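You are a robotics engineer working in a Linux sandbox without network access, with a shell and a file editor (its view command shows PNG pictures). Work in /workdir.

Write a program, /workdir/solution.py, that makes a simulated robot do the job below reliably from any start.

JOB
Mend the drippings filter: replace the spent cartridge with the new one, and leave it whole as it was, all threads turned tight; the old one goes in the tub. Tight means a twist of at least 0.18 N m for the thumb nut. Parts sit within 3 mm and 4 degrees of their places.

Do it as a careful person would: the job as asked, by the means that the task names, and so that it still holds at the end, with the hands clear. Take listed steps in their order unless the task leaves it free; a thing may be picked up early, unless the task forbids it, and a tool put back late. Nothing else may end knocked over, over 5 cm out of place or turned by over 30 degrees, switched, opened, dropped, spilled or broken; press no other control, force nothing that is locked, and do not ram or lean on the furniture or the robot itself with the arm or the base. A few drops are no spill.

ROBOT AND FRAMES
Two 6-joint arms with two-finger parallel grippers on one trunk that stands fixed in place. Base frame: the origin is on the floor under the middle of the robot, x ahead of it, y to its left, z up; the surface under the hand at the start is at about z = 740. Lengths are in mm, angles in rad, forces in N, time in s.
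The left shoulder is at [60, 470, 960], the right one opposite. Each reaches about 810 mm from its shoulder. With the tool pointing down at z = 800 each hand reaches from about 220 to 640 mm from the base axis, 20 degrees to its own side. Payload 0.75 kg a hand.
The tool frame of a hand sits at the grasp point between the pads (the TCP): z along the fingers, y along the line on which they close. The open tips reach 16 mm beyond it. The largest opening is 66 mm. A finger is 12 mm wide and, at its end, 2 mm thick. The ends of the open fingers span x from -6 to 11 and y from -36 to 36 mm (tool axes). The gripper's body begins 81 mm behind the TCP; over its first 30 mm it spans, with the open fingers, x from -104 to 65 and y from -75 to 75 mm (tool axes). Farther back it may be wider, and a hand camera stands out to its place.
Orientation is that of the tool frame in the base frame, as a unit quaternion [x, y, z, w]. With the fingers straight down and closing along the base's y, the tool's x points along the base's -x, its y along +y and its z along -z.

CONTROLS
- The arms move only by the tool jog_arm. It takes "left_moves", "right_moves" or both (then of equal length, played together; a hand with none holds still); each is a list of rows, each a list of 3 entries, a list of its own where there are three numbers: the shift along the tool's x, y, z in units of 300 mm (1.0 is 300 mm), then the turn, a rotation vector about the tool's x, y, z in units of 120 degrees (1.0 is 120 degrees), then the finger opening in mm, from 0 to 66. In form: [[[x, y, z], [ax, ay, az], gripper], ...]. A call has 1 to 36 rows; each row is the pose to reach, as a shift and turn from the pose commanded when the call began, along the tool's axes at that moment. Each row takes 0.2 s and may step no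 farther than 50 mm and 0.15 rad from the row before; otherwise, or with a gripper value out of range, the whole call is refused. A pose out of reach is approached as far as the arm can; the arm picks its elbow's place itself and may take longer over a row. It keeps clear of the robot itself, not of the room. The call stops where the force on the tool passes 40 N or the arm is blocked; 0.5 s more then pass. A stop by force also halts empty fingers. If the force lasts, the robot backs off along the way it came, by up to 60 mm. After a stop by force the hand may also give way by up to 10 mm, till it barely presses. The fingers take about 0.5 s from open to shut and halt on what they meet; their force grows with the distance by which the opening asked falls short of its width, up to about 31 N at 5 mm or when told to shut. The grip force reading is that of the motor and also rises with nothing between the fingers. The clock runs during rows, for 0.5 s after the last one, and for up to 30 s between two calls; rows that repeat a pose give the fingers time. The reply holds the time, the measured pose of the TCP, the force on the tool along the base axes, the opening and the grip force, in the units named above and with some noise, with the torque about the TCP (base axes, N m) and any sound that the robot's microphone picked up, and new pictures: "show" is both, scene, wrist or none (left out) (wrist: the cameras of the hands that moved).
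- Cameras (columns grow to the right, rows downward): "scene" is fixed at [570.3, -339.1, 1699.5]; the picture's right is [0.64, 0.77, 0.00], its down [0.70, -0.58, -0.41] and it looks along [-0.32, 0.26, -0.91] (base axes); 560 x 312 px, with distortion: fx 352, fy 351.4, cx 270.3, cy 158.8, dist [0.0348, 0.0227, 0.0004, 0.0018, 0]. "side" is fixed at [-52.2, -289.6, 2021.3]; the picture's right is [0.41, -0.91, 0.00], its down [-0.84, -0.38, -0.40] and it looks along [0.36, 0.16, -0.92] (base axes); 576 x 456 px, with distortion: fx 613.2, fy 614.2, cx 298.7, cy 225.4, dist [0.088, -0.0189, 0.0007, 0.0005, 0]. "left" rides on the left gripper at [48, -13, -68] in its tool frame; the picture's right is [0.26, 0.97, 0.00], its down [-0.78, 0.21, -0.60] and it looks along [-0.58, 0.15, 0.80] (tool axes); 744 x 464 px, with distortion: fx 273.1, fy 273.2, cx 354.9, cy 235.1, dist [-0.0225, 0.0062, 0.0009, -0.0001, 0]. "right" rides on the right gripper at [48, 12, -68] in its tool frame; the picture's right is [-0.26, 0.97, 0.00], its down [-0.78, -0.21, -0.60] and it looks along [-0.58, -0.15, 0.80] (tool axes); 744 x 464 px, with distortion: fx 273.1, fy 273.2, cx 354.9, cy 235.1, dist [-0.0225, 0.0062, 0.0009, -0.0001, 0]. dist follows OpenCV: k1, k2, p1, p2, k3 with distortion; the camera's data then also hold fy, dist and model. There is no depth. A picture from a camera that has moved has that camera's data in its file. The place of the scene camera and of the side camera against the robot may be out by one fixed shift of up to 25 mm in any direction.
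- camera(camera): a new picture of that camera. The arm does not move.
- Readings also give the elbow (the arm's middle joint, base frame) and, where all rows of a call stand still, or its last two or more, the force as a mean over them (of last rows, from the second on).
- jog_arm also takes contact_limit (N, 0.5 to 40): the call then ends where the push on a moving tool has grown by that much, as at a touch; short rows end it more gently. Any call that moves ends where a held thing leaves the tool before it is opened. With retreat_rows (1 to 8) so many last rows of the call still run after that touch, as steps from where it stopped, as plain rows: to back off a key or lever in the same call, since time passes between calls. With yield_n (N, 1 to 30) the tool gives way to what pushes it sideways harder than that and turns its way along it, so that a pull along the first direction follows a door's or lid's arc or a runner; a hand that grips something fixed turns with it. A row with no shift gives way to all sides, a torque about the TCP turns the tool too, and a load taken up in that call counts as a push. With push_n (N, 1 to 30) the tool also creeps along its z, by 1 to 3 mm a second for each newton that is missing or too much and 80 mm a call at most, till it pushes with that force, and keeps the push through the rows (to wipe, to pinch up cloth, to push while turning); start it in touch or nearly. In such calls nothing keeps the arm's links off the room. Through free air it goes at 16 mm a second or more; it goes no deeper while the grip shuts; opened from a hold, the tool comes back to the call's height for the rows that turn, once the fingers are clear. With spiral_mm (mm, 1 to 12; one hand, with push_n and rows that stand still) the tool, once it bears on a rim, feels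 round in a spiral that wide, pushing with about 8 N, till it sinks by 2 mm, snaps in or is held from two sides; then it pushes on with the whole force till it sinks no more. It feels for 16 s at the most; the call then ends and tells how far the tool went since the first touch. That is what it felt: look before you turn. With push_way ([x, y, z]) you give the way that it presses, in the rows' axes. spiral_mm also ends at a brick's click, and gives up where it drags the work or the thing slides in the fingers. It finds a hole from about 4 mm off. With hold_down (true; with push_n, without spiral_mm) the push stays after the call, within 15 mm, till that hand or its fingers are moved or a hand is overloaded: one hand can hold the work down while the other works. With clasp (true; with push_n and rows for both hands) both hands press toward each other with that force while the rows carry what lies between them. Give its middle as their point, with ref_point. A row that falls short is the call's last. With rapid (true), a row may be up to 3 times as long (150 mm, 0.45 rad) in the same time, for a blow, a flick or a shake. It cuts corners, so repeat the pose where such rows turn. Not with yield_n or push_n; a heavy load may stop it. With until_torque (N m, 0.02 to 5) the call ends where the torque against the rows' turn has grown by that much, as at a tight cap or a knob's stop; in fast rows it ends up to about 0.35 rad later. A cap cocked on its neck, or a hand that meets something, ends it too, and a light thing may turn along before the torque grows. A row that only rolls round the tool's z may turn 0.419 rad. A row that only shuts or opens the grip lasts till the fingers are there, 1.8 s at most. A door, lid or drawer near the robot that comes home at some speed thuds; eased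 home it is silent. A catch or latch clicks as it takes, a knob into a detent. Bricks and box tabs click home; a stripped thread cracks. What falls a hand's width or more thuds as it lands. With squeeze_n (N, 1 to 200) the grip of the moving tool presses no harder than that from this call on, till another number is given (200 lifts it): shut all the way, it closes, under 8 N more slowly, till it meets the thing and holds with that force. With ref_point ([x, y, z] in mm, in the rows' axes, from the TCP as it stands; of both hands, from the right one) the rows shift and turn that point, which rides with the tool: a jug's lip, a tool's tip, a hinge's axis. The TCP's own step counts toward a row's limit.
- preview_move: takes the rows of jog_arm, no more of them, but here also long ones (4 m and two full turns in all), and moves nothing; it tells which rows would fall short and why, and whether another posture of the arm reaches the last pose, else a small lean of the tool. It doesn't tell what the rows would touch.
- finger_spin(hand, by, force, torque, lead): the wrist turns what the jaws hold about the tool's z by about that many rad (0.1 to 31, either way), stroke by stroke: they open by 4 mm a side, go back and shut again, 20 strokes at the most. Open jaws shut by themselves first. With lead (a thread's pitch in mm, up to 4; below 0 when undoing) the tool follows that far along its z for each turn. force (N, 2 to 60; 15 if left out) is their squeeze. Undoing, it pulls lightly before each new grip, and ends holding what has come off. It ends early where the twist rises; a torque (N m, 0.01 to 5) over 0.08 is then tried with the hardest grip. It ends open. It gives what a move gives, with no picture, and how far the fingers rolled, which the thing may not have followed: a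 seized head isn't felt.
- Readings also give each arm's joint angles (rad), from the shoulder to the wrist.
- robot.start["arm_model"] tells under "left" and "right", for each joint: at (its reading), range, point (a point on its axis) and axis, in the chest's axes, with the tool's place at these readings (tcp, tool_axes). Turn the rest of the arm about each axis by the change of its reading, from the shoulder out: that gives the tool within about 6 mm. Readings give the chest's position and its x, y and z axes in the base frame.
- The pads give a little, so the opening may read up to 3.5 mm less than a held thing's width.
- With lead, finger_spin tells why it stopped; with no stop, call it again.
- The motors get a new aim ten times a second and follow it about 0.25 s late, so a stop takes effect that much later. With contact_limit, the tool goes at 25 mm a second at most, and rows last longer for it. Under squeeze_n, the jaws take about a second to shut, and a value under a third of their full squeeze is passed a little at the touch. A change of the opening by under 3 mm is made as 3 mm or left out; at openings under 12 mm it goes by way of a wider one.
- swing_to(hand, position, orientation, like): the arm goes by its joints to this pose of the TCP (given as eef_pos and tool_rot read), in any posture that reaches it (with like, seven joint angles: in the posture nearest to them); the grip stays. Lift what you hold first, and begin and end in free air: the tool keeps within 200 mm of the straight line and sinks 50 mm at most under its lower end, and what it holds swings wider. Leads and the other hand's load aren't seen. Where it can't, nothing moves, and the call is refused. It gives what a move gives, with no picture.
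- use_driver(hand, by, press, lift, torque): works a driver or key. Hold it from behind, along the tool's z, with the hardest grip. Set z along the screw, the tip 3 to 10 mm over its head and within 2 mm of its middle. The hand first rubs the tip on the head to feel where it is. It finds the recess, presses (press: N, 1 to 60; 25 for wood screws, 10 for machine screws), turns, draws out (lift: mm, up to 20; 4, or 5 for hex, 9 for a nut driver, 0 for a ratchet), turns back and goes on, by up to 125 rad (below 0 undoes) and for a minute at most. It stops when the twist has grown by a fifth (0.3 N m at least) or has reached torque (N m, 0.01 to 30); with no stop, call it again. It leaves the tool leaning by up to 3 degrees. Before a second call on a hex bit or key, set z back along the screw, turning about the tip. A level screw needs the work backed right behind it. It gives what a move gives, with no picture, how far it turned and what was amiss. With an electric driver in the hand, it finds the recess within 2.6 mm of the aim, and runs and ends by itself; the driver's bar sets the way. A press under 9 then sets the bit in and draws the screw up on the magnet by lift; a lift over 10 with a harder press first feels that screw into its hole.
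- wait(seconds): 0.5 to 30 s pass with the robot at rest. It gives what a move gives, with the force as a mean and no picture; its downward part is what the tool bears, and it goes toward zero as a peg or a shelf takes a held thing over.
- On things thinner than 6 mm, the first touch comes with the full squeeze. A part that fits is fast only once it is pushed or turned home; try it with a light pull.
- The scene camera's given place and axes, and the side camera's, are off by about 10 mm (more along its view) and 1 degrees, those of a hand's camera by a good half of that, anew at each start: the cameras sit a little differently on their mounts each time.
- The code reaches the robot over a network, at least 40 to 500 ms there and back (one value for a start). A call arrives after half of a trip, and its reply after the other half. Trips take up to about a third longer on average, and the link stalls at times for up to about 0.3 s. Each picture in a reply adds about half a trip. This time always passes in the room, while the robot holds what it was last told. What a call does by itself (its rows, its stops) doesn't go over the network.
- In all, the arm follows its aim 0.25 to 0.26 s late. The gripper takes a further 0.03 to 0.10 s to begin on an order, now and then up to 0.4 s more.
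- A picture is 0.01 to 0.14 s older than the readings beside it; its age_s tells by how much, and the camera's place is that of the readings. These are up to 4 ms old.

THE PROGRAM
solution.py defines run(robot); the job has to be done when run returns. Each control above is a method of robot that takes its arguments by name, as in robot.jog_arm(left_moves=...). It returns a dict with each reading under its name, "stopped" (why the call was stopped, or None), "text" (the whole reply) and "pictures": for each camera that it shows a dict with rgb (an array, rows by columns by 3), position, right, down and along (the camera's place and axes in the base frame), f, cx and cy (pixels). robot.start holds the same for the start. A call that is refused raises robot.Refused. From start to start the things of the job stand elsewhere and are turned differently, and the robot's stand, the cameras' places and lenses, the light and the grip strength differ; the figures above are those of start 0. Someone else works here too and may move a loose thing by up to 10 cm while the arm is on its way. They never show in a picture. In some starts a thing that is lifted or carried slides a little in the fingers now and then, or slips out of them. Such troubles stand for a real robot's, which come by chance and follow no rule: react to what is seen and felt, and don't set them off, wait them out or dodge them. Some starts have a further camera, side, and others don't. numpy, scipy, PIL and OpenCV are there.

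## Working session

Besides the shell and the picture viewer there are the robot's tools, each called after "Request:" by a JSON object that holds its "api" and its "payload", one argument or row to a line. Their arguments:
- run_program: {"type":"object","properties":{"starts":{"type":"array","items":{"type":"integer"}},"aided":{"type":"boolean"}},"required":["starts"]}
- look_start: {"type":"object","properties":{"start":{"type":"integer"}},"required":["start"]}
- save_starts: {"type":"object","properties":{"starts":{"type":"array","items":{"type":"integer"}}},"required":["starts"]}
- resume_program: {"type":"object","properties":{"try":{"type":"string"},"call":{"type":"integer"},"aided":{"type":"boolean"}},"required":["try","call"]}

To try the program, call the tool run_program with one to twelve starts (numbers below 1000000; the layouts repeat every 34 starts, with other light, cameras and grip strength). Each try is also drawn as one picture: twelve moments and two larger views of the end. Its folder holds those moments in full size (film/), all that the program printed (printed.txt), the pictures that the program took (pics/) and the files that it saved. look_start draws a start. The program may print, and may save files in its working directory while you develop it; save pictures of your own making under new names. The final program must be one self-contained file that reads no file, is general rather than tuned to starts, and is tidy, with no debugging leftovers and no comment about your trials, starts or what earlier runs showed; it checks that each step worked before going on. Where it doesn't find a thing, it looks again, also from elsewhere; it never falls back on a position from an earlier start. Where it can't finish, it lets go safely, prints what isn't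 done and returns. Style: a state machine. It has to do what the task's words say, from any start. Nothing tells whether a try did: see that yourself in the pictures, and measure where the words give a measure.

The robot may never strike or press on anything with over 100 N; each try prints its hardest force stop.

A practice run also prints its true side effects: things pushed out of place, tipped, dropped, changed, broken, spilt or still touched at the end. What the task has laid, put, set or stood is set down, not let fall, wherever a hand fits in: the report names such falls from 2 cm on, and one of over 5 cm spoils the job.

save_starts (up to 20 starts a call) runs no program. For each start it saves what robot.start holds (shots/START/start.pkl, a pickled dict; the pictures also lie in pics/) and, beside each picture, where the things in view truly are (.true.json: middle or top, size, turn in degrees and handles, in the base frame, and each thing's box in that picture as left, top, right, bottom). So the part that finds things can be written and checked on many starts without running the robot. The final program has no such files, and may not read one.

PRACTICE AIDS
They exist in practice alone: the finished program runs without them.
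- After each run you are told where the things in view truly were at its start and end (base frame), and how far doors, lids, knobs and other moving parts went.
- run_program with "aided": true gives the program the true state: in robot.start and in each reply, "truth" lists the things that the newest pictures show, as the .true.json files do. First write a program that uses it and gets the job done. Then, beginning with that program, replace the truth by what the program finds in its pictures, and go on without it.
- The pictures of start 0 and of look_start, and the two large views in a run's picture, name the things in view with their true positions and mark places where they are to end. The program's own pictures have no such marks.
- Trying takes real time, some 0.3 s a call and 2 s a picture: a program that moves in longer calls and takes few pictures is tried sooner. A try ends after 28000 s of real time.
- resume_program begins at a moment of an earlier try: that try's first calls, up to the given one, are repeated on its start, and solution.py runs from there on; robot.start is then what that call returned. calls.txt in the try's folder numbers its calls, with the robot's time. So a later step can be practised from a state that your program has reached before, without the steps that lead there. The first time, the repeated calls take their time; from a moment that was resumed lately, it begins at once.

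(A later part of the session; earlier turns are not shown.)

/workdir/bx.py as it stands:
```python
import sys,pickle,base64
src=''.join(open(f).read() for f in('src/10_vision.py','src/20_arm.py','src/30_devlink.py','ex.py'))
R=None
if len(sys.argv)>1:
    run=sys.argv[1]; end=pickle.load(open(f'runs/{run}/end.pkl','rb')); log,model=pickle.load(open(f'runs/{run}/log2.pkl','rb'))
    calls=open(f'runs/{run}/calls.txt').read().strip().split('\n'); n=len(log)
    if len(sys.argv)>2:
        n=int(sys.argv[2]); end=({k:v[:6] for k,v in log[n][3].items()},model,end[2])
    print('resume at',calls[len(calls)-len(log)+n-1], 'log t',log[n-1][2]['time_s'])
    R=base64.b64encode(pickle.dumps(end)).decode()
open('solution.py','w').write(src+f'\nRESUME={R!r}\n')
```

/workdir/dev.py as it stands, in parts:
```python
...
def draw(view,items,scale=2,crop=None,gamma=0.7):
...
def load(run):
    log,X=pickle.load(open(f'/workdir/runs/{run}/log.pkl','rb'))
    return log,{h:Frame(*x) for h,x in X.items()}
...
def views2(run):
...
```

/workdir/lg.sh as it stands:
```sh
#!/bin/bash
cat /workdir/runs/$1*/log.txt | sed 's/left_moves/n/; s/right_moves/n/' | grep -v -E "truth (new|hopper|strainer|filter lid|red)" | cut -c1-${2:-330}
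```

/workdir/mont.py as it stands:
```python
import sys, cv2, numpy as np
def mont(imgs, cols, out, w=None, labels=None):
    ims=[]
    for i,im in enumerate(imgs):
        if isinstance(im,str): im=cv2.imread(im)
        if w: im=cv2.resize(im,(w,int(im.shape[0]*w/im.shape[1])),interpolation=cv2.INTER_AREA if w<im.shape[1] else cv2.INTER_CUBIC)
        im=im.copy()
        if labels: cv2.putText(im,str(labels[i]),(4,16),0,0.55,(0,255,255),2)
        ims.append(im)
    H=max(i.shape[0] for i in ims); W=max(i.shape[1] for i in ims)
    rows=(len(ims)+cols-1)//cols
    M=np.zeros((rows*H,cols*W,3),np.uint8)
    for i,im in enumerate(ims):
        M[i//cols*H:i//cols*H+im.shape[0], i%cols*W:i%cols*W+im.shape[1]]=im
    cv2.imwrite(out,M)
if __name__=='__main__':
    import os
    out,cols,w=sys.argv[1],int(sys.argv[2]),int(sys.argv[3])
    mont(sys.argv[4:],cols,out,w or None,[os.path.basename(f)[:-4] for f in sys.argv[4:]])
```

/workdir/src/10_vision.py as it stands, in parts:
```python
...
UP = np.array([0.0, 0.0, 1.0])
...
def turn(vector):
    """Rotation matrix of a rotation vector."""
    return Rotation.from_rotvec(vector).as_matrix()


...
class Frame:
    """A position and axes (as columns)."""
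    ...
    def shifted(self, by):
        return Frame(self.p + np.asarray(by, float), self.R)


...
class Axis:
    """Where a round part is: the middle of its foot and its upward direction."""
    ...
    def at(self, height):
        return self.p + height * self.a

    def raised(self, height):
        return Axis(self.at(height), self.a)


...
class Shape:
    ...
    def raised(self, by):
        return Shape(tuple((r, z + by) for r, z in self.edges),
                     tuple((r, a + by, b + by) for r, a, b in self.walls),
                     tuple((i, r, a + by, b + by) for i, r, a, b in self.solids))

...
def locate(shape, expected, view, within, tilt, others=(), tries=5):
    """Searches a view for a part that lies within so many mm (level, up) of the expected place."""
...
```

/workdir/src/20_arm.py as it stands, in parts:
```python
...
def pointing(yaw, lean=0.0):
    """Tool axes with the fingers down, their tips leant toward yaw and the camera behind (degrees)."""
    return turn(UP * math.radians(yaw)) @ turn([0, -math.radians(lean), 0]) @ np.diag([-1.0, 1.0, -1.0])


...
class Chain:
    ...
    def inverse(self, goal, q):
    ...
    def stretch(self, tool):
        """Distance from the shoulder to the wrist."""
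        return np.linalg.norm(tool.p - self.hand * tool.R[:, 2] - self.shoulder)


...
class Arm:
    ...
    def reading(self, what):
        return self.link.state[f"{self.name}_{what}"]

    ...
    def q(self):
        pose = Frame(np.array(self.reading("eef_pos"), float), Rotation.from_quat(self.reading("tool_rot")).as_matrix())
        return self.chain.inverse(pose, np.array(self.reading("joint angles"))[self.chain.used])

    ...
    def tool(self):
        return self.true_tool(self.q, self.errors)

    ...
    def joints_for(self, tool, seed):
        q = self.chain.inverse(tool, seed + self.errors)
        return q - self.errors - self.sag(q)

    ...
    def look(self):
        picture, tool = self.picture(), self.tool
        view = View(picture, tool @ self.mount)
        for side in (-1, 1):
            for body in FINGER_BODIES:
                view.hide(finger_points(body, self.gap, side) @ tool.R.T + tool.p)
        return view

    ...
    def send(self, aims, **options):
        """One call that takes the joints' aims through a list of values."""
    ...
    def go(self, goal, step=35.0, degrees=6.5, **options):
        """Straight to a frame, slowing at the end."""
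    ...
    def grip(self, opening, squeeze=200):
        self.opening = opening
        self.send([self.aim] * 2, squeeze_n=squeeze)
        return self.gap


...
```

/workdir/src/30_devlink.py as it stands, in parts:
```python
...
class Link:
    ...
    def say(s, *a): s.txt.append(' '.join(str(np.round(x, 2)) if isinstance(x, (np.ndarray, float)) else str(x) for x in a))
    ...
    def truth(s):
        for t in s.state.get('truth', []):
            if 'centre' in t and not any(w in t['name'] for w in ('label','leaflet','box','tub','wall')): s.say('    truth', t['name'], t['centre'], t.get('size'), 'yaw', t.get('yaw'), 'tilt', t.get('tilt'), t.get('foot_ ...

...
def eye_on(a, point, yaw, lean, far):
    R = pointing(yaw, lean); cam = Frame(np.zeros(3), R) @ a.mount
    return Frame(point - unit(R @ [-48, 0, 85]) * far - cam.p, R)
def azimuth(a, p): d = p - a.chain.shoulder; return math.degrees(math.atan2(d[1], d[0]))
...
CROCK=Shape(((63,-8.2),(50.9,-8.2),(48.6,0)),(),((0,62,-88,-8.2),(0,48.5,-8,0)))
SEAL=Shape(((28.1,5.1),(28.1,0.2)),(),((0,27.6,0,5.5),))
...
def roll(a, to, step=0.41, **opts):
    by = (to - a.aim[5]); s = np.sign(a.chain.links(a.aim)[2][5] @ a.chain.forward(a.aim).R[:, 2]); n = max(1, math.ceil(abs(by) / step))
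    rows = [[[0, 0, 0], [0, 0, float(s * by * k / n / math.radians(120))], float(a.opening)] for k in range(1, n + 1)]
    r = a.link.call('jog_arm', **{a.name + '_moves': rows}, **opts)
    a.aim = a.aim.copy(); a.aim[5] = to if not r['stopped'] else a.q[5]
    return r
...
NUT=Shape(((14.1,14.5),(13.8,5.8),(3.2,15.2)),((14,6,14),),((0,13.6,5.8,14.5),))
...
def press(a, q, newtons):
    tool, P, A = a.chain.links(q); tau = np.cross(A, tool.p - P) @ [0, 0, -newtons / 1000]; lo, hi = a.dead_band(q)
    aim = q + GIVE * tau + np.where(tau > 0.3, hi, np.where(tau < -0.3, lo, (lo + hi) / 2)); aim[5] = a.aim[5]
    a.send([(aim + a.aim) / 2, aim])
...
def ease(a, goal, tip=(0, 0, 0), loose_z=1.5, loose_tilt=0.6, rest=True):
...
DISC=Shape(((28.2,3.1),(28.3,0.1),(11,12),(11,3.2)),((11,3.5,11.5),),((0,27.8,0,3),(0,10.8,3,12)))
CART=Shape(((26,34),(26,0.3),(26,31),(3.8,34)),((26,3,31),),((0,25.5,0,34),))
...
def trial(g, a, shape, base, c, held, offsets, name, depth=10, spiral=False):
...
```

View /workdir/tmp/m.png

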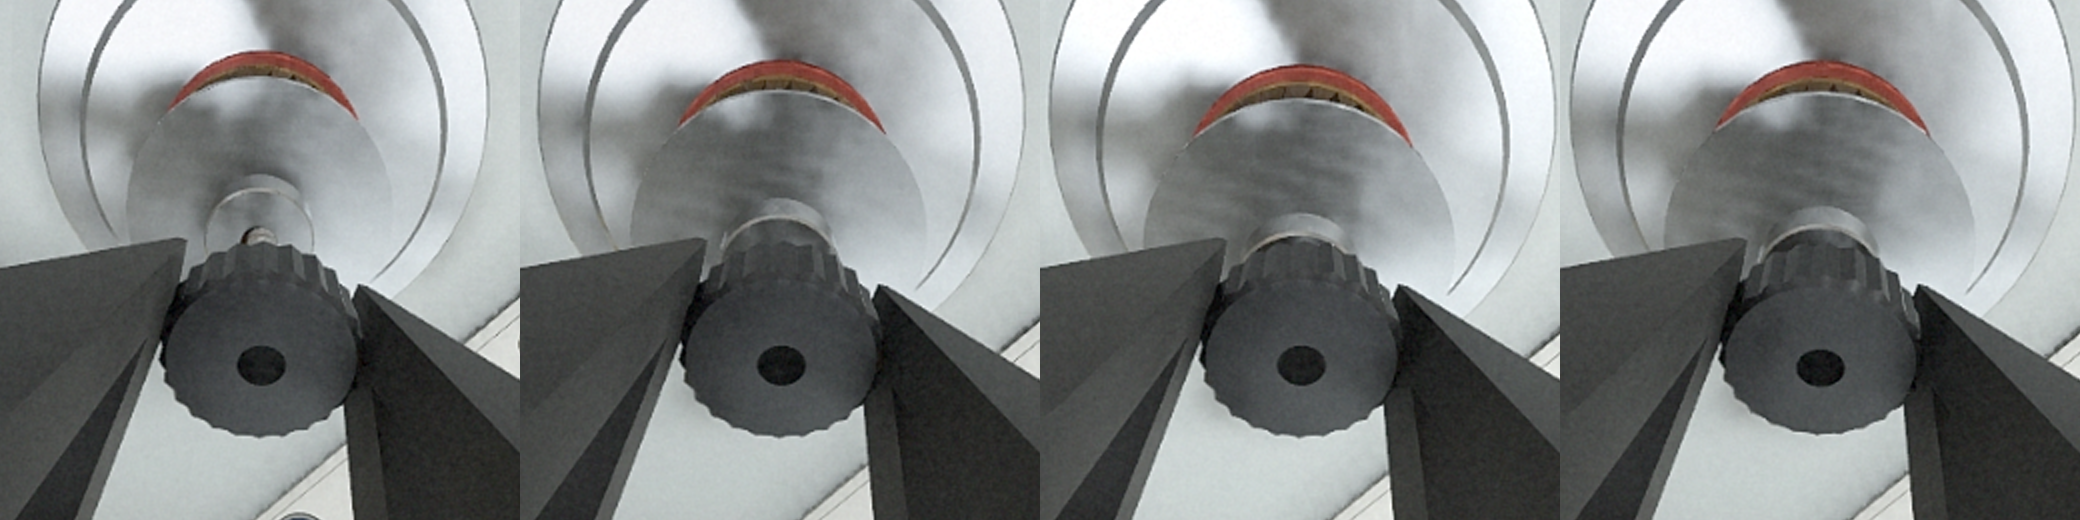

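```bash
cd /workdir && cat >> src/30_devlink.py <<'E'
def take(g, a, shape, place, h, opening, lean=0, x=0, az=None, extra=None):
    az = azimuth(a, place.p) if az is None else az; R = pointing(az, lean); a.grip(opening)
    for up in (60, 25):
        a.go(Frame(place.at(h + up) - x * R[:, 0], R)); f = locate(shape + extra if extra else shape, place, a.look(), (14, 6), 1.5); place = Axis(f.place.p, UP); g.say('RES take', place.p, f.share)
    G = Frame(place.at(h) - x * R[:, 0], R); a.go(G, 10)
    for i in range(2): ease(a, G)
    a.look(); a.grip(0); a.look(); g.say('RES gap', a.gap)
    return place, a.tool.inverse() @ place
E
cat > ex.py <<'E'
def explore(g, L, R):
    c = Axis(np.array([387.5, 43.4, 824.6]), UP); az = azimuth(L, c.p)
    L.go(L.tool.shifted([0, 0, 20]), 10)
    P = Frame(np.array([430, 180, 740 + 12.]), pointing(-38))
    L.go(Frame(np.r_[P.p[:2], 930], P.R)); L.go(P.shifted([0, 0, 20])); L.go(P.shifted([0, 0, -5]), 4); L.look(); L.grip(45); L.go(P.shifted([0, 0, 45]), 10); L.look(); g.truth()
    L.go(Frame(np.r_[P.p[:2], 950], P.R))
    base = CROCK + SEAL
    p, held = take(g, L, DISC, c.raised(40), 21, 40, 0, 3, extra=base.raised(-40))
    L.go(L.tool.shifted([0, 0, 36]), 4); L.look(); g.truth()
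    c, held = trial(g, L, DISC, base, c, held, [(0, 0), (-2, 0), (0, -2), (1.5, 0), (-3, 0)], 'clamp disc', 10)
    P = Frame(np.array([510, 200, 740 + 18.]), pointing(-31))
    L.go(Frame(np.r_[P.p[:2], 930], P.R)); L.go(P.shifted([0, 0, 20])); L.go(P.shifted([0, 0, -5]), 4); L.look(); L.grip(45); L.go(P.shifted([0, 0, 45]), 10); L.look(); g.truth()
    L.go(Frame(np.r_[P.p[:2], 950], P.R)); L.grip(66)
    for dy, lean, far in ((0, 25, 130), (-30, 25, 130)):
        L.go(eye_on(L, c.at(40), az + dy, lean, far)); L.look()
    p, held = take(g, L, CART, c.raised(6), 27, 66, 0, 3, extra=base.raised(-6))
    L.go(L.tool.shifted([0, 0, 15]), 4); L.look(); g.truth()
    L.go(L.tool.shifted([0, 0, 55]), 4); L.look(); g.truth()
    c, held = trial(g, L, CART, base, c, held, [(0, 0), (-2, 0), (0, -2), (1.5, 0), (-3, 0)], 'spent cartridge', 10)
E
python bx.py 017_start0
cat > t2.py <<'E'
import json,glob,numpy as np
for n in range(34):
    T={}
    for f in glob.glob(f'shots/{n}/pics/*.true.json'):
        d=json.load(open(f)); d=d if isinstance(d,list) else d.get('things',d.get('truth'))
        for t in d:
            if 'centre' in t: T[t['name']]=t
    def s(k): 
        return '%4d,%4d'%tuple(T[k]['centre'][:2]) if k in T else '    -    '
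    f=np.array((T.get('filter lid') or T.get('drippings crock'))['centre'][:2]); d=lambda p,sg:np.linalg.norm(p-[60,470*sg])
    c=np.array(T['new cartridge']['centre'][:2]) if 'new cartridge' in T else f*np.nan
    print('%2d F %4d,%4d L%3d R%3d'%(n,*f,d(f,1),d(f,-1)),'C',s('new cartridge'),'L%3.0f R%3.0f'%(d(c,1),d(c,-1)),'tub',s('tub'),'leaf',s('drippings filter leaflet'),T.get('drippings filter leaflet',{}).get('yaw'),'feed',s('label feeder'))
E
python t2.py
```

```text
resume at 287 440.1 s jog_arm log t 440.1
 0 F  397,  43 L543 R613 C  396,-121 L680 R484 tub  355,-305 leaf     -     None feed     -    
 1 F  489,  89 L573 R704 C  317, -32 L564 R508 tub     -     leaf     -     None feed  423, 600
 2 F  357,  52 L512 R600 C  338,-135 L666 R435 tub  383,-277 leaf  603, -66 -87.0 feed     -    
 3 F  412,  47 L550 R625 C  379,-171 L716 R437 tub  358,-333 leaf     -     None feed  373, 650
 4 F  300, -41 L564 R491 C  480,  60 L587 R676 tub  353,-284 leaf     -     None feed     -    
 5 F  305, -70 L592 R469 C  498,  73 L591 R698 tub  398,-280 leaf     -     None feed     -    
 6 F  431,  64 L549 R650 C  378,-136 L684 R461 tub     -     leaf     -     None feed     -    
 7 F  385, 102 L490 R657 C  499, -94 L715 R578 tub  340,-158 leaf     -     None feed     -    
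 8 F  360, -16 L571 R544 C  485, 145 L535 R748 tub  403,-223 leaf     -     None feed     -    
 9 F  444, 151 L499 R730 C  473, -40 L656 R596 tub  517,-208 leaf     -     None feed  423, 650
10 F  419, 157 L476 R722 C  425,-111 L686 R512 tub  351,-293 leaf     -     None feed     -    
11 F  348,  30 L525 R577 C  544,  -7 L680 R670 tub  358,-203 leaf     -     None feed     -    
12 F  398, 119 L487 R679 C  421,-105 L679 R513 tub  280,-168 leaf     -     None feed     -    
13 F  333,  49 L501 R586 C  537, -94 L739 R607 tub  341,-332 leaf     -     None feed     -    
14 F  321,  68 L479 R597 C  318,-110 L635 R443 tub  396,-332 leaf  591,  65 -108.0 feed     -    
15 F  359,  52 L513 R601 C  470, -90 L694 R559 tub  333,-238 leaf     -     None feed     -    
16 F  314, 123 L430 R645 C  316, -87 L613 R461 tub  446,-333 leaf     -     None feed     -    
17 F  298,  26 L503 R550 C  451,-169 L749 R493 tub  398,-367 leaf     -     None feed     -    
18 F  372, 113 L474 R661 C  426, -86 L666 R530 tub  367,-248 leaf  645,  38 -98.0 feed     -    
19 F  329, -36 L573 R510 C  433,-167 L738 R481 tub  467,-306 leaf     -     None feed     -    
20 F  327,  57 L491 R590 C  474,   4 L623 R629 tub  351,-240 leaf     -     None feed     -    
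21 F  446,  56 L566 R652 C  518, -92 L725 R594 tub     -     leaf     -     None feed     -    
22 F  448, 128 L517 R712 C  551, -18 L692 R667 tub  388,-220 leaf     -     None feed     -    
23 F  318,  49 L493 R579 C  345,-167 L698 R416 tub  520,-243 leaf     -     None feed     -    
24 F  301, -71 L592 R466 C  501, -53 L684 R607 tub  370,-333 leaf     -     None feed     -    
25 F  367,  87 L490 R636 C  445, -73 L666 R553 tub  334,-251 leaf  650, -56 -99.0 feed     -    
26 F  455, -54 L656 R573 C  356, 136 L446 R674 tub  258,-275 leaf     -     None feed     -    
27 F  363,  21 L541 R576 C  306,-126 L645 R423 tub  401,-314 leaf  662, -83 -90.0 feed     -    
28 F  388,  56 L528 R619 C  549, -69 L728 R632 tub  385,-154 leaf     -     None feed     -    
29 F  410,  28 L563 R608 C  240, -30 L531 R475 tub  523,-302 leaf     -     None feed     -    
30 F  458,  64 L568 R666 C  576, -84 L757 R644 tub  425,-321 leaf     -     None feed     -    
31 F  421,  59 L547 R640 C  555,  13 L674 R692 tub  451,-244 leaf     -     None feed     -    
32 F  432,  55 L557 R643 C  459,-177 L760 R495 tub  318,-360 leaf     -     None feed  423, 600
33 F  414,   9 L581 R595 C  487,-218 L810 R496 tub  397,-335 leaf     -     None feed  373, 600
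```

Request:
{"api": "resume_program", "payload": {
  "try": "017_start0",
  "call": 287,
  "aided": true
}}

```text
start 0: the program ran to its end; ended at 663 s after 168 calls; force stops 0; side effects: ff spent is still touched; picture: runs/018_start0/film.png
truly, at the start (base frame, mm): drippings crock middle [397.0, 43.0, 816.0], turned -112.0 degrees; new cartridge middle [396.0, -121.0, 757.0], turned -10.0 degrees; hopper sleeve middle [397.0, 43.0, 875.0], turned -112.0 degrees; strainer basket middle [397.0, 43.0, 918.0], turned -112.0 degrees; filter lid middle [397.0, 43.0, 945.0], turned -112.0 degrees; scrap top [355.0, -305.0, 744.0], turned -113.0 degrees; tub middle [355.0, -305.0, 760.0], turned -113.0 degrees
truly, at the end (base frame, mm): drippings crock middle [396.0, 44.0, 816.0], turned -110.0 degrees; red seal disc middle [396.0, 44.0, 831.0], turned -110.0 degrees; new cartridge middle [396.0, -121.0, 757.0], turned -10.0 degrees; clamp disc middle [519.0, 201.0, 746.0], turned -97.0 degrees; hopper sleeve middle [307.0, 249.0, 795.0], turned -91.0 degrees; strainer basket middle [475.0, 331.0, 754.0], turned -77.0 degrees; filter lid middle [331.0, 393.0, 759.0], turned -76.0 degrees; thumb nut middle [438.0, 182.0, 747.0], turned -131.0 degrees; spent cartridge middle [393.0, 45.0, 919.0], turned -110.0 degrees; scrap top [355.0, -305.0, 744.0], turned -113.0 degrees; drippings filter leaflet middle [678.0, 24.0, 873.0], turned -80.0 degrees; tub middle [355.0, -305.0, 760.0], turned -113.0 degrees
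```

```bash
cd /workdir && ./lg.sh 018 270 | grep RES; grep "truth red\|truth spent" runs/018*/log.txt | tail -4; cat > t1.py <<'E'
from dev import *
V=views2('018_start0'); print([v.i for v in V])
mont([draw(v,[],1,(v.T.p+v.T.R@[0,0,35],190)) for v in [V[k] for k in(1,4,6,8,23,24,25,26,29,31,32,34)]],6,'tmp/m.png')
E
python t1.py
```

```text
RES take [387.13  43.49 863.89] 0.66
RES take [386.98  43.11 865.66] 0.61
RES gap 21.6
RES (0, 0) seen [0.59 0.73 4.01] shares 0.63 0.68 sank 6.3 now [ 1.25  0.22 -2.39] F [ 13.4 -15.9   1.3] crock [396.  44. 816.] [396.  44. 816.] [397.  43. 895.] held [ 4.48  0.18 23.83]
RES (-2, 0) seen [-2.41 -0.48  0.84] shares 0.64 0.69 sank 5.68 now [-0.47 -0.03 -4.87] F [ 4.7 -5.3  4.5] crock [396.  44. 816.] [396.  44. 816.] [395.  45. 892.] held [ 4.49  0.18 23.85]
RES (0, -2) seen [-0.25 -2.67  4.81] shares 0.6 0.72 sank 10.62 now [-0.48  0.05 -5.88] F [ 2.3 -3.1  4.9] crock [396.  44. 816.] [396.  44. 816.] [395.  45. 891.] held [ 4.41  0.17 23.77]
RES (1.5, 0) seen [ 1.01 -0.06  4.14] shares 0.63 0.7 sank 11.94 now [ 1.01 -0.25 -7.82] F [ 8.2 -9.7  2.2] crock [396.  44. 816.] [396.  44. 816.] [396.  44. 889.] held [ 3.46  0.14 23.36]
RES (-3, 0) seen [-2.49  0.12  4.13] shares 0.65 0.69 sank 9.42 now [ 0.81  0.24 -6.3 ] F [ 3.6 -5.3  6.1] crock [396.  44. 816.] [396.  44. 816.] [395.  45. 892.] held [ 3.44  0.15 23.44]
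RES take [386.78  43.52 831.09] 0.64
RES take [386.79  42.89 831.47] 0.62
RES gap 51.2
RES (0, 0) seen [-0.12  0.01  2.51] shares 0.62 0.74 sank 8.05 now [-0.3  -0.4  -5.52] F [ 12.8 -16.2  -0.1] crock [396.  44. 816.] [396.  44. 816.] [395.  44. 902.] held [ 1.56  0.2  27.55]
RES (-2, 0) seen [-1.2  -0.27  2.11] shares 0.64 0.72 sank 10.68 now [-1.56  0.61 -8.57] F [ 14.2 -17.6  -0.2] crock [396.  44. 816.] [396.  44. 816.] [395.  45. 899.] held [ 1.62  0.17 27.52]
RES (0, -2) seen [-0.46 -1.86  2.44] shares 0.62 0.73 sank 9.32 now [-0.17 -0.9  -6.85] F [ 1.5 -2.1  3.9] crock [396.  44. 816.] [396.  44. 816.] [395.  44. 901.] held [ 1.61  0.21 27.54]
RES (1.5, 0) seen [ 1.83 -0.34  2.43] shares 0.62 0.72 sank 11.88 now [ 0.3   1.59 -9.44] F [  9.3 -12.6   1.3] crock [396.  44. 816.] [396.  44. 816.] [397.  45. 898.] held [ 1.61  0.18 27.52]
RES (-3, 0) seen [-3.33 -0.31  1.39] shares 0.63 0.75 sank 10.71 now [-1.8   0.27 -9.31] F [ 2.9 -2.2  1.3] crock [396.  44. 816.] [396.  44. 816.] [395.  46. 898.] held [ 1.6   0.2  27.54]
    truth red seal disc [396.0, 44.0, 831.0] [57.0, 55.0, 6.0] yaw -110.0 tilt 0 [828.0, 834.0] 
    truth spent cartridge [396.0, 43.0, 870.0] [53.0, 51.0, 34.0] yaw -110.0 tilt 0 [853.0, 888.0] 
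    truth red seal disc [396.0, 44.0, 831.0] [57.0, 55.0, 6.0] yaw -110.0 tilt 0 [828.0, 834.0] 
    truth spent cartridge [397.0, 43.0, 929.0] [53.0, 51.0, 34.0] yaw -110.0 tilt 0 [912.0, 946.0] 
[5, 8, 12, 14, 18, 20, 22, 28, 32, 34, 41, 43, 45, 51, 55, 57, 62, 66, 68, 75, 79, 81, 86, 89, 93, 95, 98, 100, 104, 106, 108, 110, 114, 117, 119, 126, 130, 132, 139, 143, 145, 149, 153, 155, 162, 165, 167]
```

View /workdir/tmp/m.png

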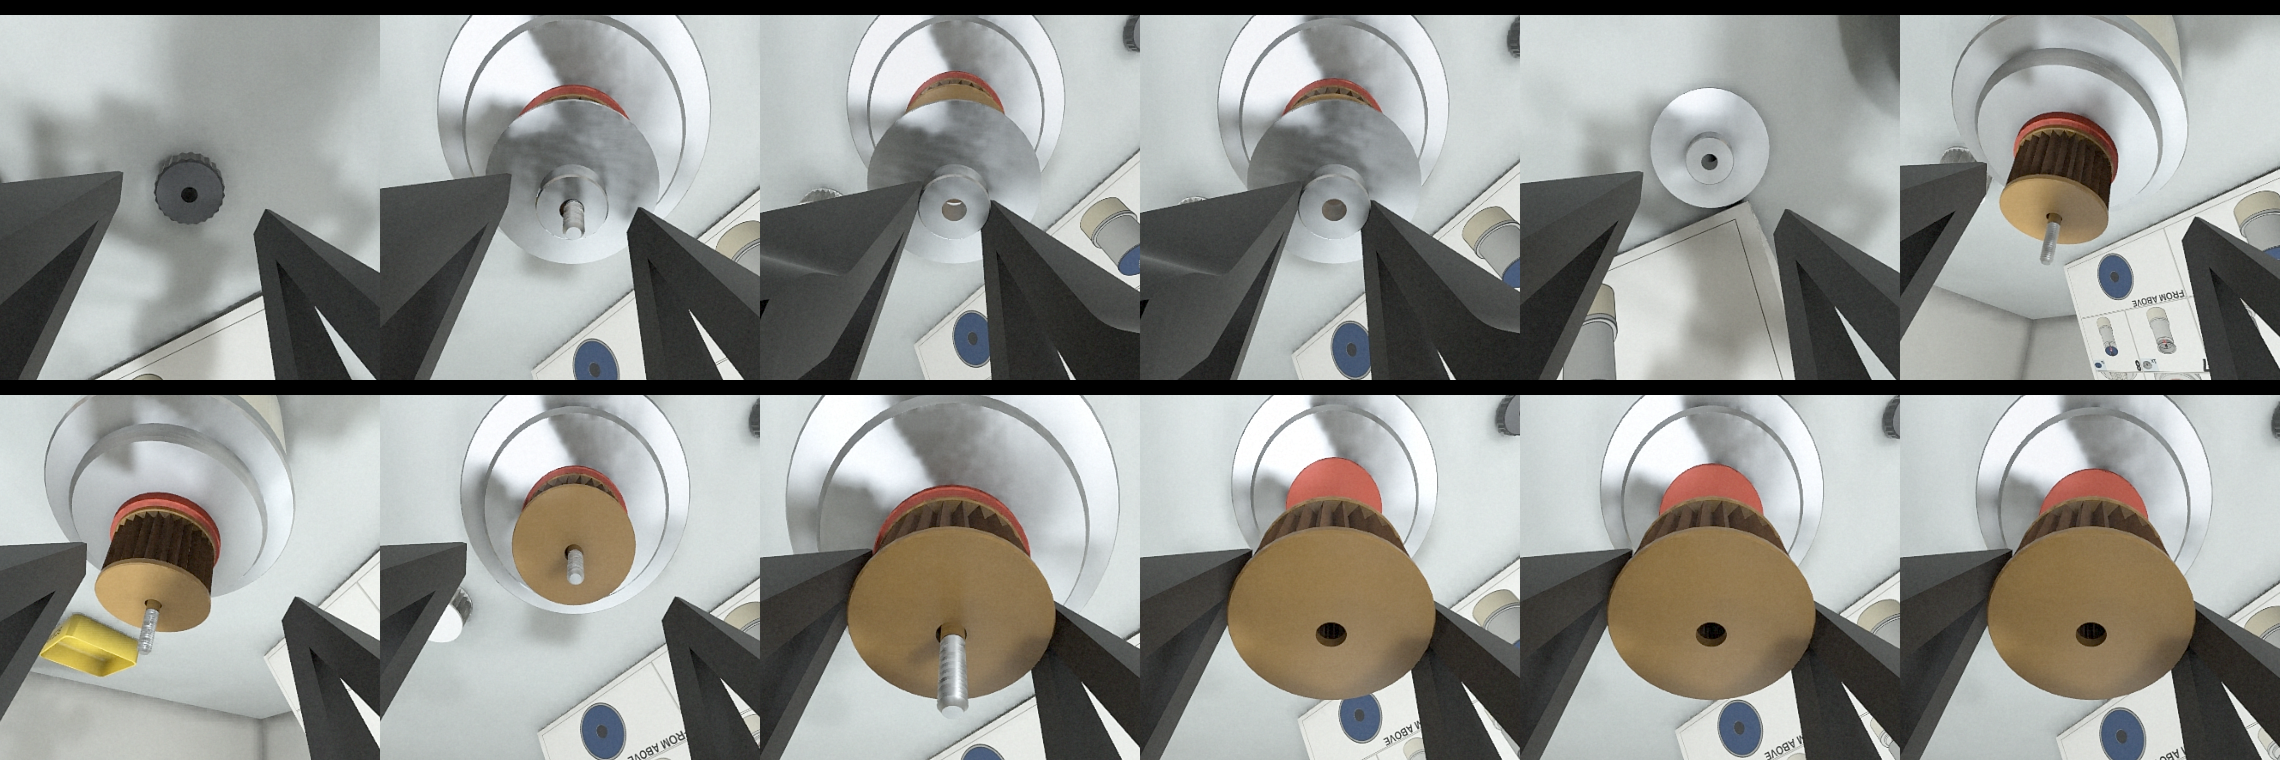

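```bash
cd /workdir && sed -i 's/^GIVE = .*/GIVE = np.radians([0.3, 0.19, 0.25, 1.2, 1.0, 5.0])/' src/30_devlink.py && cat > ex.py <<'E'
def explore(g, L, R):
    c = Axis(np.array([388.3, 42.4, 824.6]), UP); az = azimuth(L, c.p)
    def tq(): return L.reading('ft_torque')[2]
    rise = 6.2
    for k in range(9):
        G = Frame(c.at(52 + rise + 13), pointing(az)); q = L.joints_for(G, L.q); q[5] = 0
        roll(L, 2.6); G = Frame(G.p, G.R @ turn([0, 0, -2.6]))
        for i in range(2): ease(L, G)
        L.grip(0); z0 = L.tool.p[2]; q0 = L.q
        press(L, q0, 6); F = L.force
        r = roll(L, -2.6, step=0.41 if rise > 1.5 else 0.2, until_torque=0.1); v = L.look()
        f = locate(CROCK + SEAL, c, v, (6, 6), 2); n = locate(NUT, L.tool @ Axis(np.array([0, 0, 14.]), -UP), v, (3, 6), 1.5)
        rise = (n.place.p - f.place.p) @ f.place.a - 52; c = Axis(n.place.p - (52 + rise) * UP, UP)
        T = {t['name']: t for t in g.state['truth']}
        g.say('RES', k, 'F', F, L.force, 'Tz', r['left_ft_torque'][2], tq(), 'roll', L.q[5], 'rise', rise, r['stopped'] or '', T['thumb nut']['centre'], T['thumb nut']['yaw'], T['drippings crock']['yaw'], T['drippings crock']['centre'])
        if r['stopped']: break
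        press(L, q0, 0); L.grip(38)
    for k in range(25):
        if L.aim[5] < -2.8: break
        r = roll(L, L.aim[5] - 0.04); r = L.send([L.aim] * 3, show='wrist')
        T = {t['name']: t for t in g.state['truth']}
        g.say('RES', 'F', L.force, 'Tz', tq(), 'roll', L.aim[5], L.q[5], r['stopped'] or '', T['thumb nut']['yaw'], T['drippings crock']['yaw'], T['clamp disc']['yaw'], 'crack' in r['text'])
E
python bx.py 015_start0
```

```text
resume at 201 335.0 s jog_arm log t 335.0
```

Request:
{"api": "resume_program", "payload": {
  "try": "015_start0",
  "call": 201,
  "aided": true
}}

```text
start 0: the program ran to its end; ended at 522 s after 120 calls; force stops 0; side effects: ff nut is still touched; picture: runs/019_start0/film.png
truly, at the start (base frame, mm): drippings crock middle [397.0, 43.0, 816.0], turned -112.0 degrees; new cartridge middle [396.0, -121.0, 757.0], turned -10.0 degrees; hopper sleeve middle [397.0, 43.0, 875.0], turned -112.0 degrees; strainer basket middle [397.0, 43.0, 918.0], turned -112.0 degrees; filter lid middle [397.0, 43.0, 945.0], turned -112.0 degrees; scrap top [355.0, -305.0, 744.0], turned -113.0 degrees; tub middle [355.0, -305.0, 760.0], turned -113.0 degrees
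truly, at the end (base frame, mm): drippings crock middle [397.0, 47.0, 816.0], turned -119.0 degrees; red seal disc middle [397.0, 46.0, 831.0], turned -119.0 degrees; new cartridge middle [396.0, -121.0, 757.0], turned -10.0 degrees; clamp disc middle [397.0, 46.0, 874.0], turned -119.0 degrees; hopper sleeve middle [307.0, 249.0, 795.0], turned -91.0 degrees; strainer basket middle [475.0, 331.0, 754.0], turned -77.0 degrees; filter lid middle [331.0, 393.0, 759.0], turned -76.0 degrees; thumb nut middle [397.0, 47.0, 887.0], turned 130.0 degrees; spent cartridge middle [397.0, 46.0, 851.0], turned -119.0 degrees; scrap top [355.0, -305.0, 744.0], turned -113.0 degrees; drippings filter leaflet middle [659.0, 24.0, 873.0], turned -75.0 degrees; tub middle [355.0, -305.0, 760.0], turned -113.0 degrees
```

```bash
cd /workdir && ./lg.sh 019 370 | grep RES
```

```text
RES 0 F [-6.3  8.8  6.7] [ 6.2 -8.1 12.2] Tz 0.07 0.05 roll -2.59 rise 5.17  [397.0, 44.0, 893.0] -83.0 -110.0 [397.0, 44.0, 816.0]
RES 1 F [  9.9 -10.5  15.7] [-2.5  0.7  9.2] Tz 0.05 0.05 roll -2.59 rise 4.71  [397.0, 44.0, 892.0] -20.0 -110.0 [397.0, 44.0, 816.0]
RES 2 F [ 5.2 -5.8 14.9] [ 5.9 -6.4 14.4] Tz 0.0 0.07 roll -2.6 rise 4.04  [397.0, 44.0, 891.0] 42.0 -110.0 [397.0, 44.0, 816.0]
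RES 3 F [ 4.9 -4.8 14.7] [ 3.  -1.8  9.9] Tz 0.04 0.03 roll -2.6 rise 2.96  [397.0, 44.0, 890.0] 106.0 -110.0 [397.0, 44.0, 816.0]
RES 4 F [ 1.1 -3.1 11.6] [ 3.3 -2.8  7.8] Tz 0.04 0.05 roll -2.6 rise 2.15  [397.0, 44.0, 889.0] 172.0 -110.0 [397.0, 44.0, 816.0]
RES 5 F [-0.3 -0.4 11.5] [-2.   2.8  7.6] Tz -0.01 0.05 roll -2.6 rise 1.06  [397.0, 44.0, 888.0] -126.0 -110.0 [397.0, 44.0, 816.0]
RES 6 F [  9.4 -11.1  15.6] [ 3.7 -5.  11. ] Tz 0.03 0.05 roll -2.6 rise 0.14  [397.0, 44.0, 888.0] -65.0 -110.0 [397.0, 44.0, 816.0]
RES 7 F [ 13.5 -15.3  15. ] [-0.7  2.4  0. ] Tz -0.44 -0.36 roll 0.1 rise 0.69 stopped in row 14 (left hand): the torque grew by the amount asked; the commanded pose is now the measured one [397.0, 44.0, 887.0] 146.0 -110.0 [397.0, 44.0, 816.0]
RES F [ 0.7 -1.8  1.1] Tz 0.17 roll 0.05 0.1  147.0 -110.0 -110.0 False
RES F [-2.2  2.5  0.2] Tz 0.28 roll 0.01 0.07  146.0 -110.0 -110.0 False
RES F [-3.3  3.9 -0.1] Tz 0.36 roll -0.03 0.04  146.0 -110.0 -110.0 False
RES F [-2.6  2.7  0.2] Tz 0.42 roll -0.07 -0.0  145.0 -111.0 -111.0 False
RES F [-3.   3.1  0.2] Tz 0.43 roll -0.11 -0.04  144.0 -111.0 -111.0 False
RES F [-3.9  2.8  0.2] Tz 0.42 roll -0.15 -0.08  143.0 -111.0 -112.0 False
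RES F [-8.9 11.   0.1] Tz 0.41 roll -0.19 -0.12  142.0 -112.0 -112.0 False
RES F [-8.9 11.2  0.2] Tz 0.4 roll -0.23 -0.16  141.0 -112.0 -113.0 False
RES F [-4.   5.7 -0.8] Tz 0.37 roll -0.27 -0.2  141.0 -113.0 -113.0 False
RES F [-6.4  8.4  1. ] Tz 0.36 roll -0.31 -0.25  139.0 -113.0 -113.0 False
RES F [-1.6  2.   0.3] Tz 0.33 roll -0.35 -0.29  139.0 -113.0 -113.0 False
RES F [-11.9  15.8  -1.5] Tz 0.3 roll -0.39 -0.32  138.0 -113.0 -114.0 False
RES F [ 2.6 -2.9  2.9] Tz 0.26 roll -0.43 -0.37  138.0 -113.0 -114.0 False
RES F [  7.8 -11.    4. ] Tz 0.23 roll -0.47 -0.41  138.0 -113.0 -114.0 False
RES F [-5.   6.5 -0.2] Tz 0.2 roll -0.51 -0.45  138.0 -114.0 -114.0 False
RES F [ 7.9 -8.6  2.1] Tz 0.1 roll -0.55 -0.5  138.0 -114.0 -114.0 False
RES F [-11.4  15.1  -3.8] Tz 0.15 roll -0.59 -0.54  138.0 -114.0 -114.0 False
RES F [ 3.  -4.8  1.6] Tz 0.14 roll -0.63 -0.58  138.0 -114.0 -114.0 False
RES F [ 7.  -9.2  3.8] Tz 0.29 roll -0.67 -0.61  137.0 -114.0 -114.0 False
RES F [-6.6  7.7  0.1] Tz 0.36 roll -0.71 -0.65  137.0 -114.0 -114.0 False
RES F [  7.9 -11.3   3.6] Tz 0.35 roll -0.75 -0.68  136.0 -114.0 -114.0 False
RES F [-3.9  5.5 -0.1] Tz 0.3 roll -0.79 -0.73  134.0 -116.0 -117.0 False
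RES F [-7.2  8.4  0.4] Tz 0.4 roll -0.83 -0.77  133.0 -117.0 -117.0 False
RES F [-6.2  7.1  0.5] Tz 0.34 roll -0.87 -0.81  132.0 -118.0 -118.0 False
RES F [-9.8 12.5 -0.4] Tz 0.35 roll -0.91 -0.84  130.0 -119.0 -119.0 False
```

```bash
cd /workdir && cat > ex.py <<'E'
def explore(g, L, R):
    rng = np.random.default_rng(int(abs(L.tool.p[0] * 10)))
    for a in (L, R):
        a.go(Frame(np.array([280, a.side * 300, 1090.]), pointing(-a.side * 30)))
    for a in (L, R):
        for k in range(12):
            while True:
                p = rng.uniform([280, 100, 900], [500, 380, 1080]) * [1, a.side, 1]
                G = Frame(p, pointing(azimuth(a, p) + rng.choice([0, 0, -40, 40]), rng.choice([0, 0, 15, 25])))
                S = a.chain.stretch(G)
                if S < 592 and (k % 2 or S > 560) and (p[2] > 1020 or (abs(p[1]) > 260 and p[0] < 420)): break
            a.slack[:] = 0; T = a.tool; a.go(Frame(np.r_[T.p[:2], max(T.p[2], 1020)], T.R))
            a.slack[:] = 0; a.go(Frame(np.r_[p[:2], max(p[2] + 15, 1020)], G.R))
            a.slack[:] = 0; a.go(G, 12)
            for i in range(4):
                a.slack[:] = 0; a.go(G.shifted(rng.uniform(-8, 8, 3)), 6)
        a.go(Frame(np.array([280, a.side * 300, 1090.]), pointing(-a.side * 30)))
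    a.grip(66)
E
python bx.py
```

```text
(no output)
```

Request:
{"api": "run_program", "payload": {
  "starts": [0,1,5,12,26,33],
  "aided": true
}}

```text
start 0: the program ran to its end; ended at 278 s after 173 calls; force stops 0; side effects: none; picture: runs/020_start0/film.png
truly, at the start (base frame, mm): drippings crock middle [397.0, 43.0, 816.0], turned -112.0 degrees; new cartridge middle [396.0, -121.0, 757.0], turned -10.0 degrees; hopper sleeve middle [397.0, 43.0, 875.0], turned -112.0 degrees; strainer basket middle [397.0, 43.0, 918.0], turned -112.0 degrees; filter lid middle [397.0, 43.0, 945.0], turned -112.0 degrees; scrap top [355.0, -305.0, 744.0], turned -113.0 degrees; tub middle [355.0, -305.0, 760.0], turned -113.0 degrees
truly, at the end (base frame, mm): drippings crock middle [397.0, 43.0, 816.0], turned -112.0 degrees; new cartridge middle [396.0, -121.0, 757.0], turned -10.0 degrees; hopper sleeve middle [397.0, 43.0, 875.0], turned -112.0 degrees; strainer basket middle [397.0, 43.0, 918.0], turned -112.0 degrees; filter lid middle [397.0, 43.0, 945.0], turned -112.0 degrees; scrap top [355.0, -305.0, 744.0], turned -113.0 degrees; tub middle [355.0, -305.0, 760.0], turned -113.0 degrees; kit label middle [347.0, 650.0, 815.0], turned -90.0 degrees

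start 1: the program ran to its end; ended at 291 s after 173 calls; force stops 0; side effects: none; picture: runs/020_start1/film.png
truly, at the start (base frame, mm): drippings crock middle [489.0, 89.0, 816.0], turned -152.0 degrees; new cartridge middle [317.0, -32.0, 757.0], turned -129.0 degrees; hopper sleeve middle [489.0, 89.0, 875.0], turned -152.0 degrees; strainer basket middle [489.0, 89.0, 918.0], turned -152.0 degrees; filter lid middle [489.0, 89.0, 945.0], turned -152.0 degrees; scrap top [467.0, -313.0, 744.0], turned -110.0 degrees; kit label middle [397.0, 600.0, 815.0], turned -90.0 degrees; green box right inner wall middle [354.0, 758.0, 741.0], turned to 0.0 degrees (shut 90.0, open 0.0); label feeder middle [423.0, 600.0, 777.0], turned -90.0 degrees; green box right wall top middle [354.0, 793.0, 741.0], turned to 0.0 degrees (shut 90.0, open 0.0); green box right outer wall middle [354.0, 829.0, 741.0], turned to 0.0 degrees (shut 90.0, open 0.0); green box right front ear middle [256.0, 835.0, 741.0], turned to -0.0 degrees (shut 90.0, open 0.0); green box right back ear middle [452.0, 835.0, 741.0], turned to 0.0 degrees (shut 90.0, open 0.0); green box middle [354.0, 970.0, 741.0], turned -90.0 degrees; green box front wall middle [255.0, 970.0, 741.0], turned to 0.0 degrees (shut 90.0, open 0.0); green box right lid wing middle [552.0, 849.0, 741.0], turned to 0.0 degrees (shut 90.0, open 0.0)
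truly, at the end (base frame, mm): drippings crock middle [489.0, 89.0, 816.0], turned -152.0 degrees; new cartridge middle [317.0, -32.0, 757.0], turned -129.0 degrees; hopper sleeve middle [489.0, 89.0, 875.0], turned -152.0 degrees; strainer basket middle [489.0, 89.0, 918.0], turned -152.0 degrees; filter lid middle [489.0, 89.0, 945.0], turned -152.0 degrees; scrap top [467.0, -313.0, 744.0], turned -110.0 degrees; tub middle [467.0, -313.0, 760.0], turned -110.0 degrees; kit label middle [397.0, 600.0, 815.0], turned -90.0 degrees
truly, parts that move: green box right inner wall turns from 90 (shut) to 0 (open) degrees: 0 at the start, 0 to 0 on the way, 0 at the end; green box right wall top turns from 90 (shut) to 0 (open) degrees: 0 at the start, 0 to 0 on the way, 0 at the end; green box right outer wall turns from 90 (shut) to 0 (open) degrees: 0 at the start, 0 to 0 on the way, 0 at the end; green box right front ear turns from 90 (shut) to 0 (open) degrees: -0 at the start, -0 to -0 on the way, -0 at the end; green box right back ear turns from 90 (shut) to 0 (open) degrees: 0 at the start, 0 to 0 on the way, 0 at the end; green box front wall turns from 90 (shut) to 0 (open) degrees: 0 at the start, 0 to 0 on the way, 0 at the end; green box right lid wing turns from 90 (shut) to 0 (open) degrees: 0 at the start, 0 to 0 on the way, 0 at the end

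start 5: the program ran to its end; ended at 269 s after 173 calls; force stops 0; side effects: none; picture: runs/020_start5/film.png
truly, at the start (base frame, mm): drippings crock middle [305.0, -70.0, 816.0], turned -81.0 degrees; new cartridge middle [498.0, 73.0, 757.0], turned 81.0 degrees; hopper sleeve middle [305.0, -70.0, 875.0], turned -81.0 degrees; strainer basket middle [305.0, -70.0, 918.0], turned -81.0 degrees; filter lid middle [305.0, -70.0, 945.0], turned -81.0 degrees; scrap top [398.0, -280.0, 744.0], turned -114.0 degrees; tub middle [398.0, -280.0, 760.0], turned -114.0 degrees
truly, at the end (base frame, mm): drippings crock middle [305.0, -70.0, 816.0], turned -81.0 degrees; new cartridge middle [498.0, 73.0, 757.0], turned 81.0 degrees; hopper sleeve middle [305.0, -70.0, 875.0], turned -81.0 degrees; strainer basket middle [305.0, -70.0, 918.0], turned -81.0 degrees; filter lid middle [305.0, -70.0, 945.0], turned -81.0 degrees; scrap top [398.0, -280.0, 744.0], turned -114.0 degrees; tub middle [398.0, -280.0, 760.0], turned -114.0 degrees

start 12: the program ran to its end; ended at 342 s after 173 calls; force stops 0; side effects: none; picture: runs/020_start12/film.png
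truly, at the start (base frame, mm): drippings crock middle [398.0, 119.0, 816.0], turned -155.0 degrees; new cartridge middle [421.0, -105.0, 757.0], turned 80.0 degrees; hopper sleeve middle [398.0, 119.0, 875.0], turned -155.0 degrees; strainer basket middle [398.0, 119.0, 918.0], turned -155.0 degrees; filter lid middle [398.0, 119.0, 945.0], turned -155.0 degrees; scrap top [280.0, -168.0, 744.0], turned -103.0 degrees; tub middle [280.0, -168.0, 760.0], turned -103.0 degrees
truly, at the end (base frame, mm): drippings crock middle [398.0, 119.0, 816.0], turned -155.0 degrees; new cartridge middle [421.0, -105.0, 757.0], turned 80.0 degrees; hopper sleeve middle [398.0, 119.0, 875.0], turned -155.0 degrees; strainer basket middle [398.0, 119.0, 918.0], turned -155.0 degrees; filter lid middle [398.0, 119.0, 945.0], turned -155.0 degrees; scrap top [280.0, -168.0, 744.0], turned -103.0 degrees; tub middle [280.0, -168.0, 760.0], turned -103.0 degrees

start 26: the program ran to its end; ended at 282 s after 173 calls; force stops 0; side effects: none; picture: runs/020_start26/film.png
truly, at the start (base frame, mm): drippings crock middle [455.0, -54.0, 816.0], turned -81.0 degrees; new cartridge middle [356.0, 136.0, 757.0], turned -125.0 degrees; hopper sleeve middle [455.0, -54.0, 875.0], turned -81.0 degrees; strainer basket middle [455.0, -54.0, 918.0], turned -81.0 degrees; filter lid middle [455.0, -54.0, 945.0], turned -81.0 degrees; scrap top [258.0, -275.0, 744.0], turned -91.0 degrees; tub middle [258.0, -275.0, 760.0], turned -91.0 degrees
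truly, at the end (base frame, mm): drippings crock middle [455.0, -54.0, 816.0], turned -81.0 degrees; new cartridge middle [356.0, 136.0, 757.0], turned -125.0 degrees; hopper sleeve middle [455.0, -54.0, 875.0], turned -81.0 degrees; strainer basket middle [455.0, -54.0, 918.0], turned -81.0 degrees; filter lid middle [455.0, -54.0, 945.0], turned -81.0 degrees; scrap top [258.0, -275.0, 744.0], turned -91.0 degrees; tub middle [258.0, -275.0, 760.0], turned -91.0 degrees

start 33: the program ran to its end; ended at 295 s after 173 calls; force stops 0; side effects: none; picture: runs/020_start33/film.png
truly, at the start (base frame, mm): drippings crock middle [414.0, 9.0, 816.0], turned -90.0 degrees; new cartridge middle [487.0, -218.0, 757.0], turned -110.0 degrees; hopper sleeve middle [414.0, 9.0, 875.0], turned -90.0 degrees; strainer basket middle [414.0, 9.0, 918.0], turned -90.0 degrees; filter lid middle [414.0, 9.0, 945.0], turned -90.0 degrees; scrap top [397.0, -335.0, 744.0], turned -93.0 degrees; kit label middle [347.0, 600.0, 815.0], turned -90.0 degrees; label feeder middle [373.0, 600.0, 777.0], turned -90.0 degrees; green box right inner wall middle [304.0, 758.0, 741.0], turned to 0.0 degrees (shut 90.0, open 0.0); green box right wall top middle [304.0, 793.0, 741.0], turned to 0.0 degrees (shut 90.0, open 0.0); green box right back ear middle [402.0, 835.0, 741.0], turned to 0.0 degrees (shut 90.0, open 0.0); green box right outer wall middle [304.0, 829.0, 741.0], turned to 0.0 degrees (shut 90.0, open 0.0); green box right lid wing middle [502.0, 849.0, 741.0], turned to 0.0 degrees (shut 90.0, open 0.0); green box right front ear middle [206.0, 835.0, 741.0], turned to -0.0 degrees (shut 90.0, open 0.0); tub middle [397.0, -335.0, 760.0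], turned -93.0 degrees; green box back wall middle [403.0, 970.0, 741.0], turned to -0.0 degrees (shut 90.0, open 0.0)
truly, at the end (base frame, mm): drippings crock middle [414.0, 9.0, 816.0], turned -90.0 degrees; new cartridge middle [487.0, -218.0, 757.0], turned -110.0 degrees; hopper sleeve middle [414.0, 9.0, 875.0], turned -90.0 degrees; strainer basket middle [414.0, 9.0, 918.0], turned -90.0 degrees; filter lid middle [414.0, 9.0, 945.0], turned -90.0 degrees; scrap top [397.0, -335.0, 744.0], turned -93.0 degrees; tub middle [397.0, -335.0, 760.0], turned -93.0 degrees; kit label middle [347.0, 600.0, 815.0], turned -90.0 degrees; label feeder middle [373.0, 600.0, 777.0], turned -90.0 degrees
truly, parts that move: green box right inner wall turns from 90 (shut) to 0 (open) degrees: 0 at the start, 0 to 0 on the way, 0 at the end; green box right wall top turns from 90 (shut) to 0 (open) degrees: 0 at the start, 0 to 0 on the way, 0 at the end; green box right back ear turns from 90 (shut) to 0 (open) degrees: 0 at the start, 0 to 0 on the way, 0 at the end; green box right outer wall turns from 90 (shut) to 0 (open) degrees: 0 at the start, 0 to 0 on the way, 0 at the end; green box right lid wing turns from 90 (shut) to 0 (open) degrees: 0 at the start, 0 to 0 on the way, 0 at the end; green box right front ear turns from 90 (shut) to 0 (open) degrees: -0 at the start, -0 to -0 on the way, -0 at the end; green box back wall turns from 90 (shut) to 0 (open) degrees: -0 at the start, -0 to -0 on the way, -0 at the end
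```

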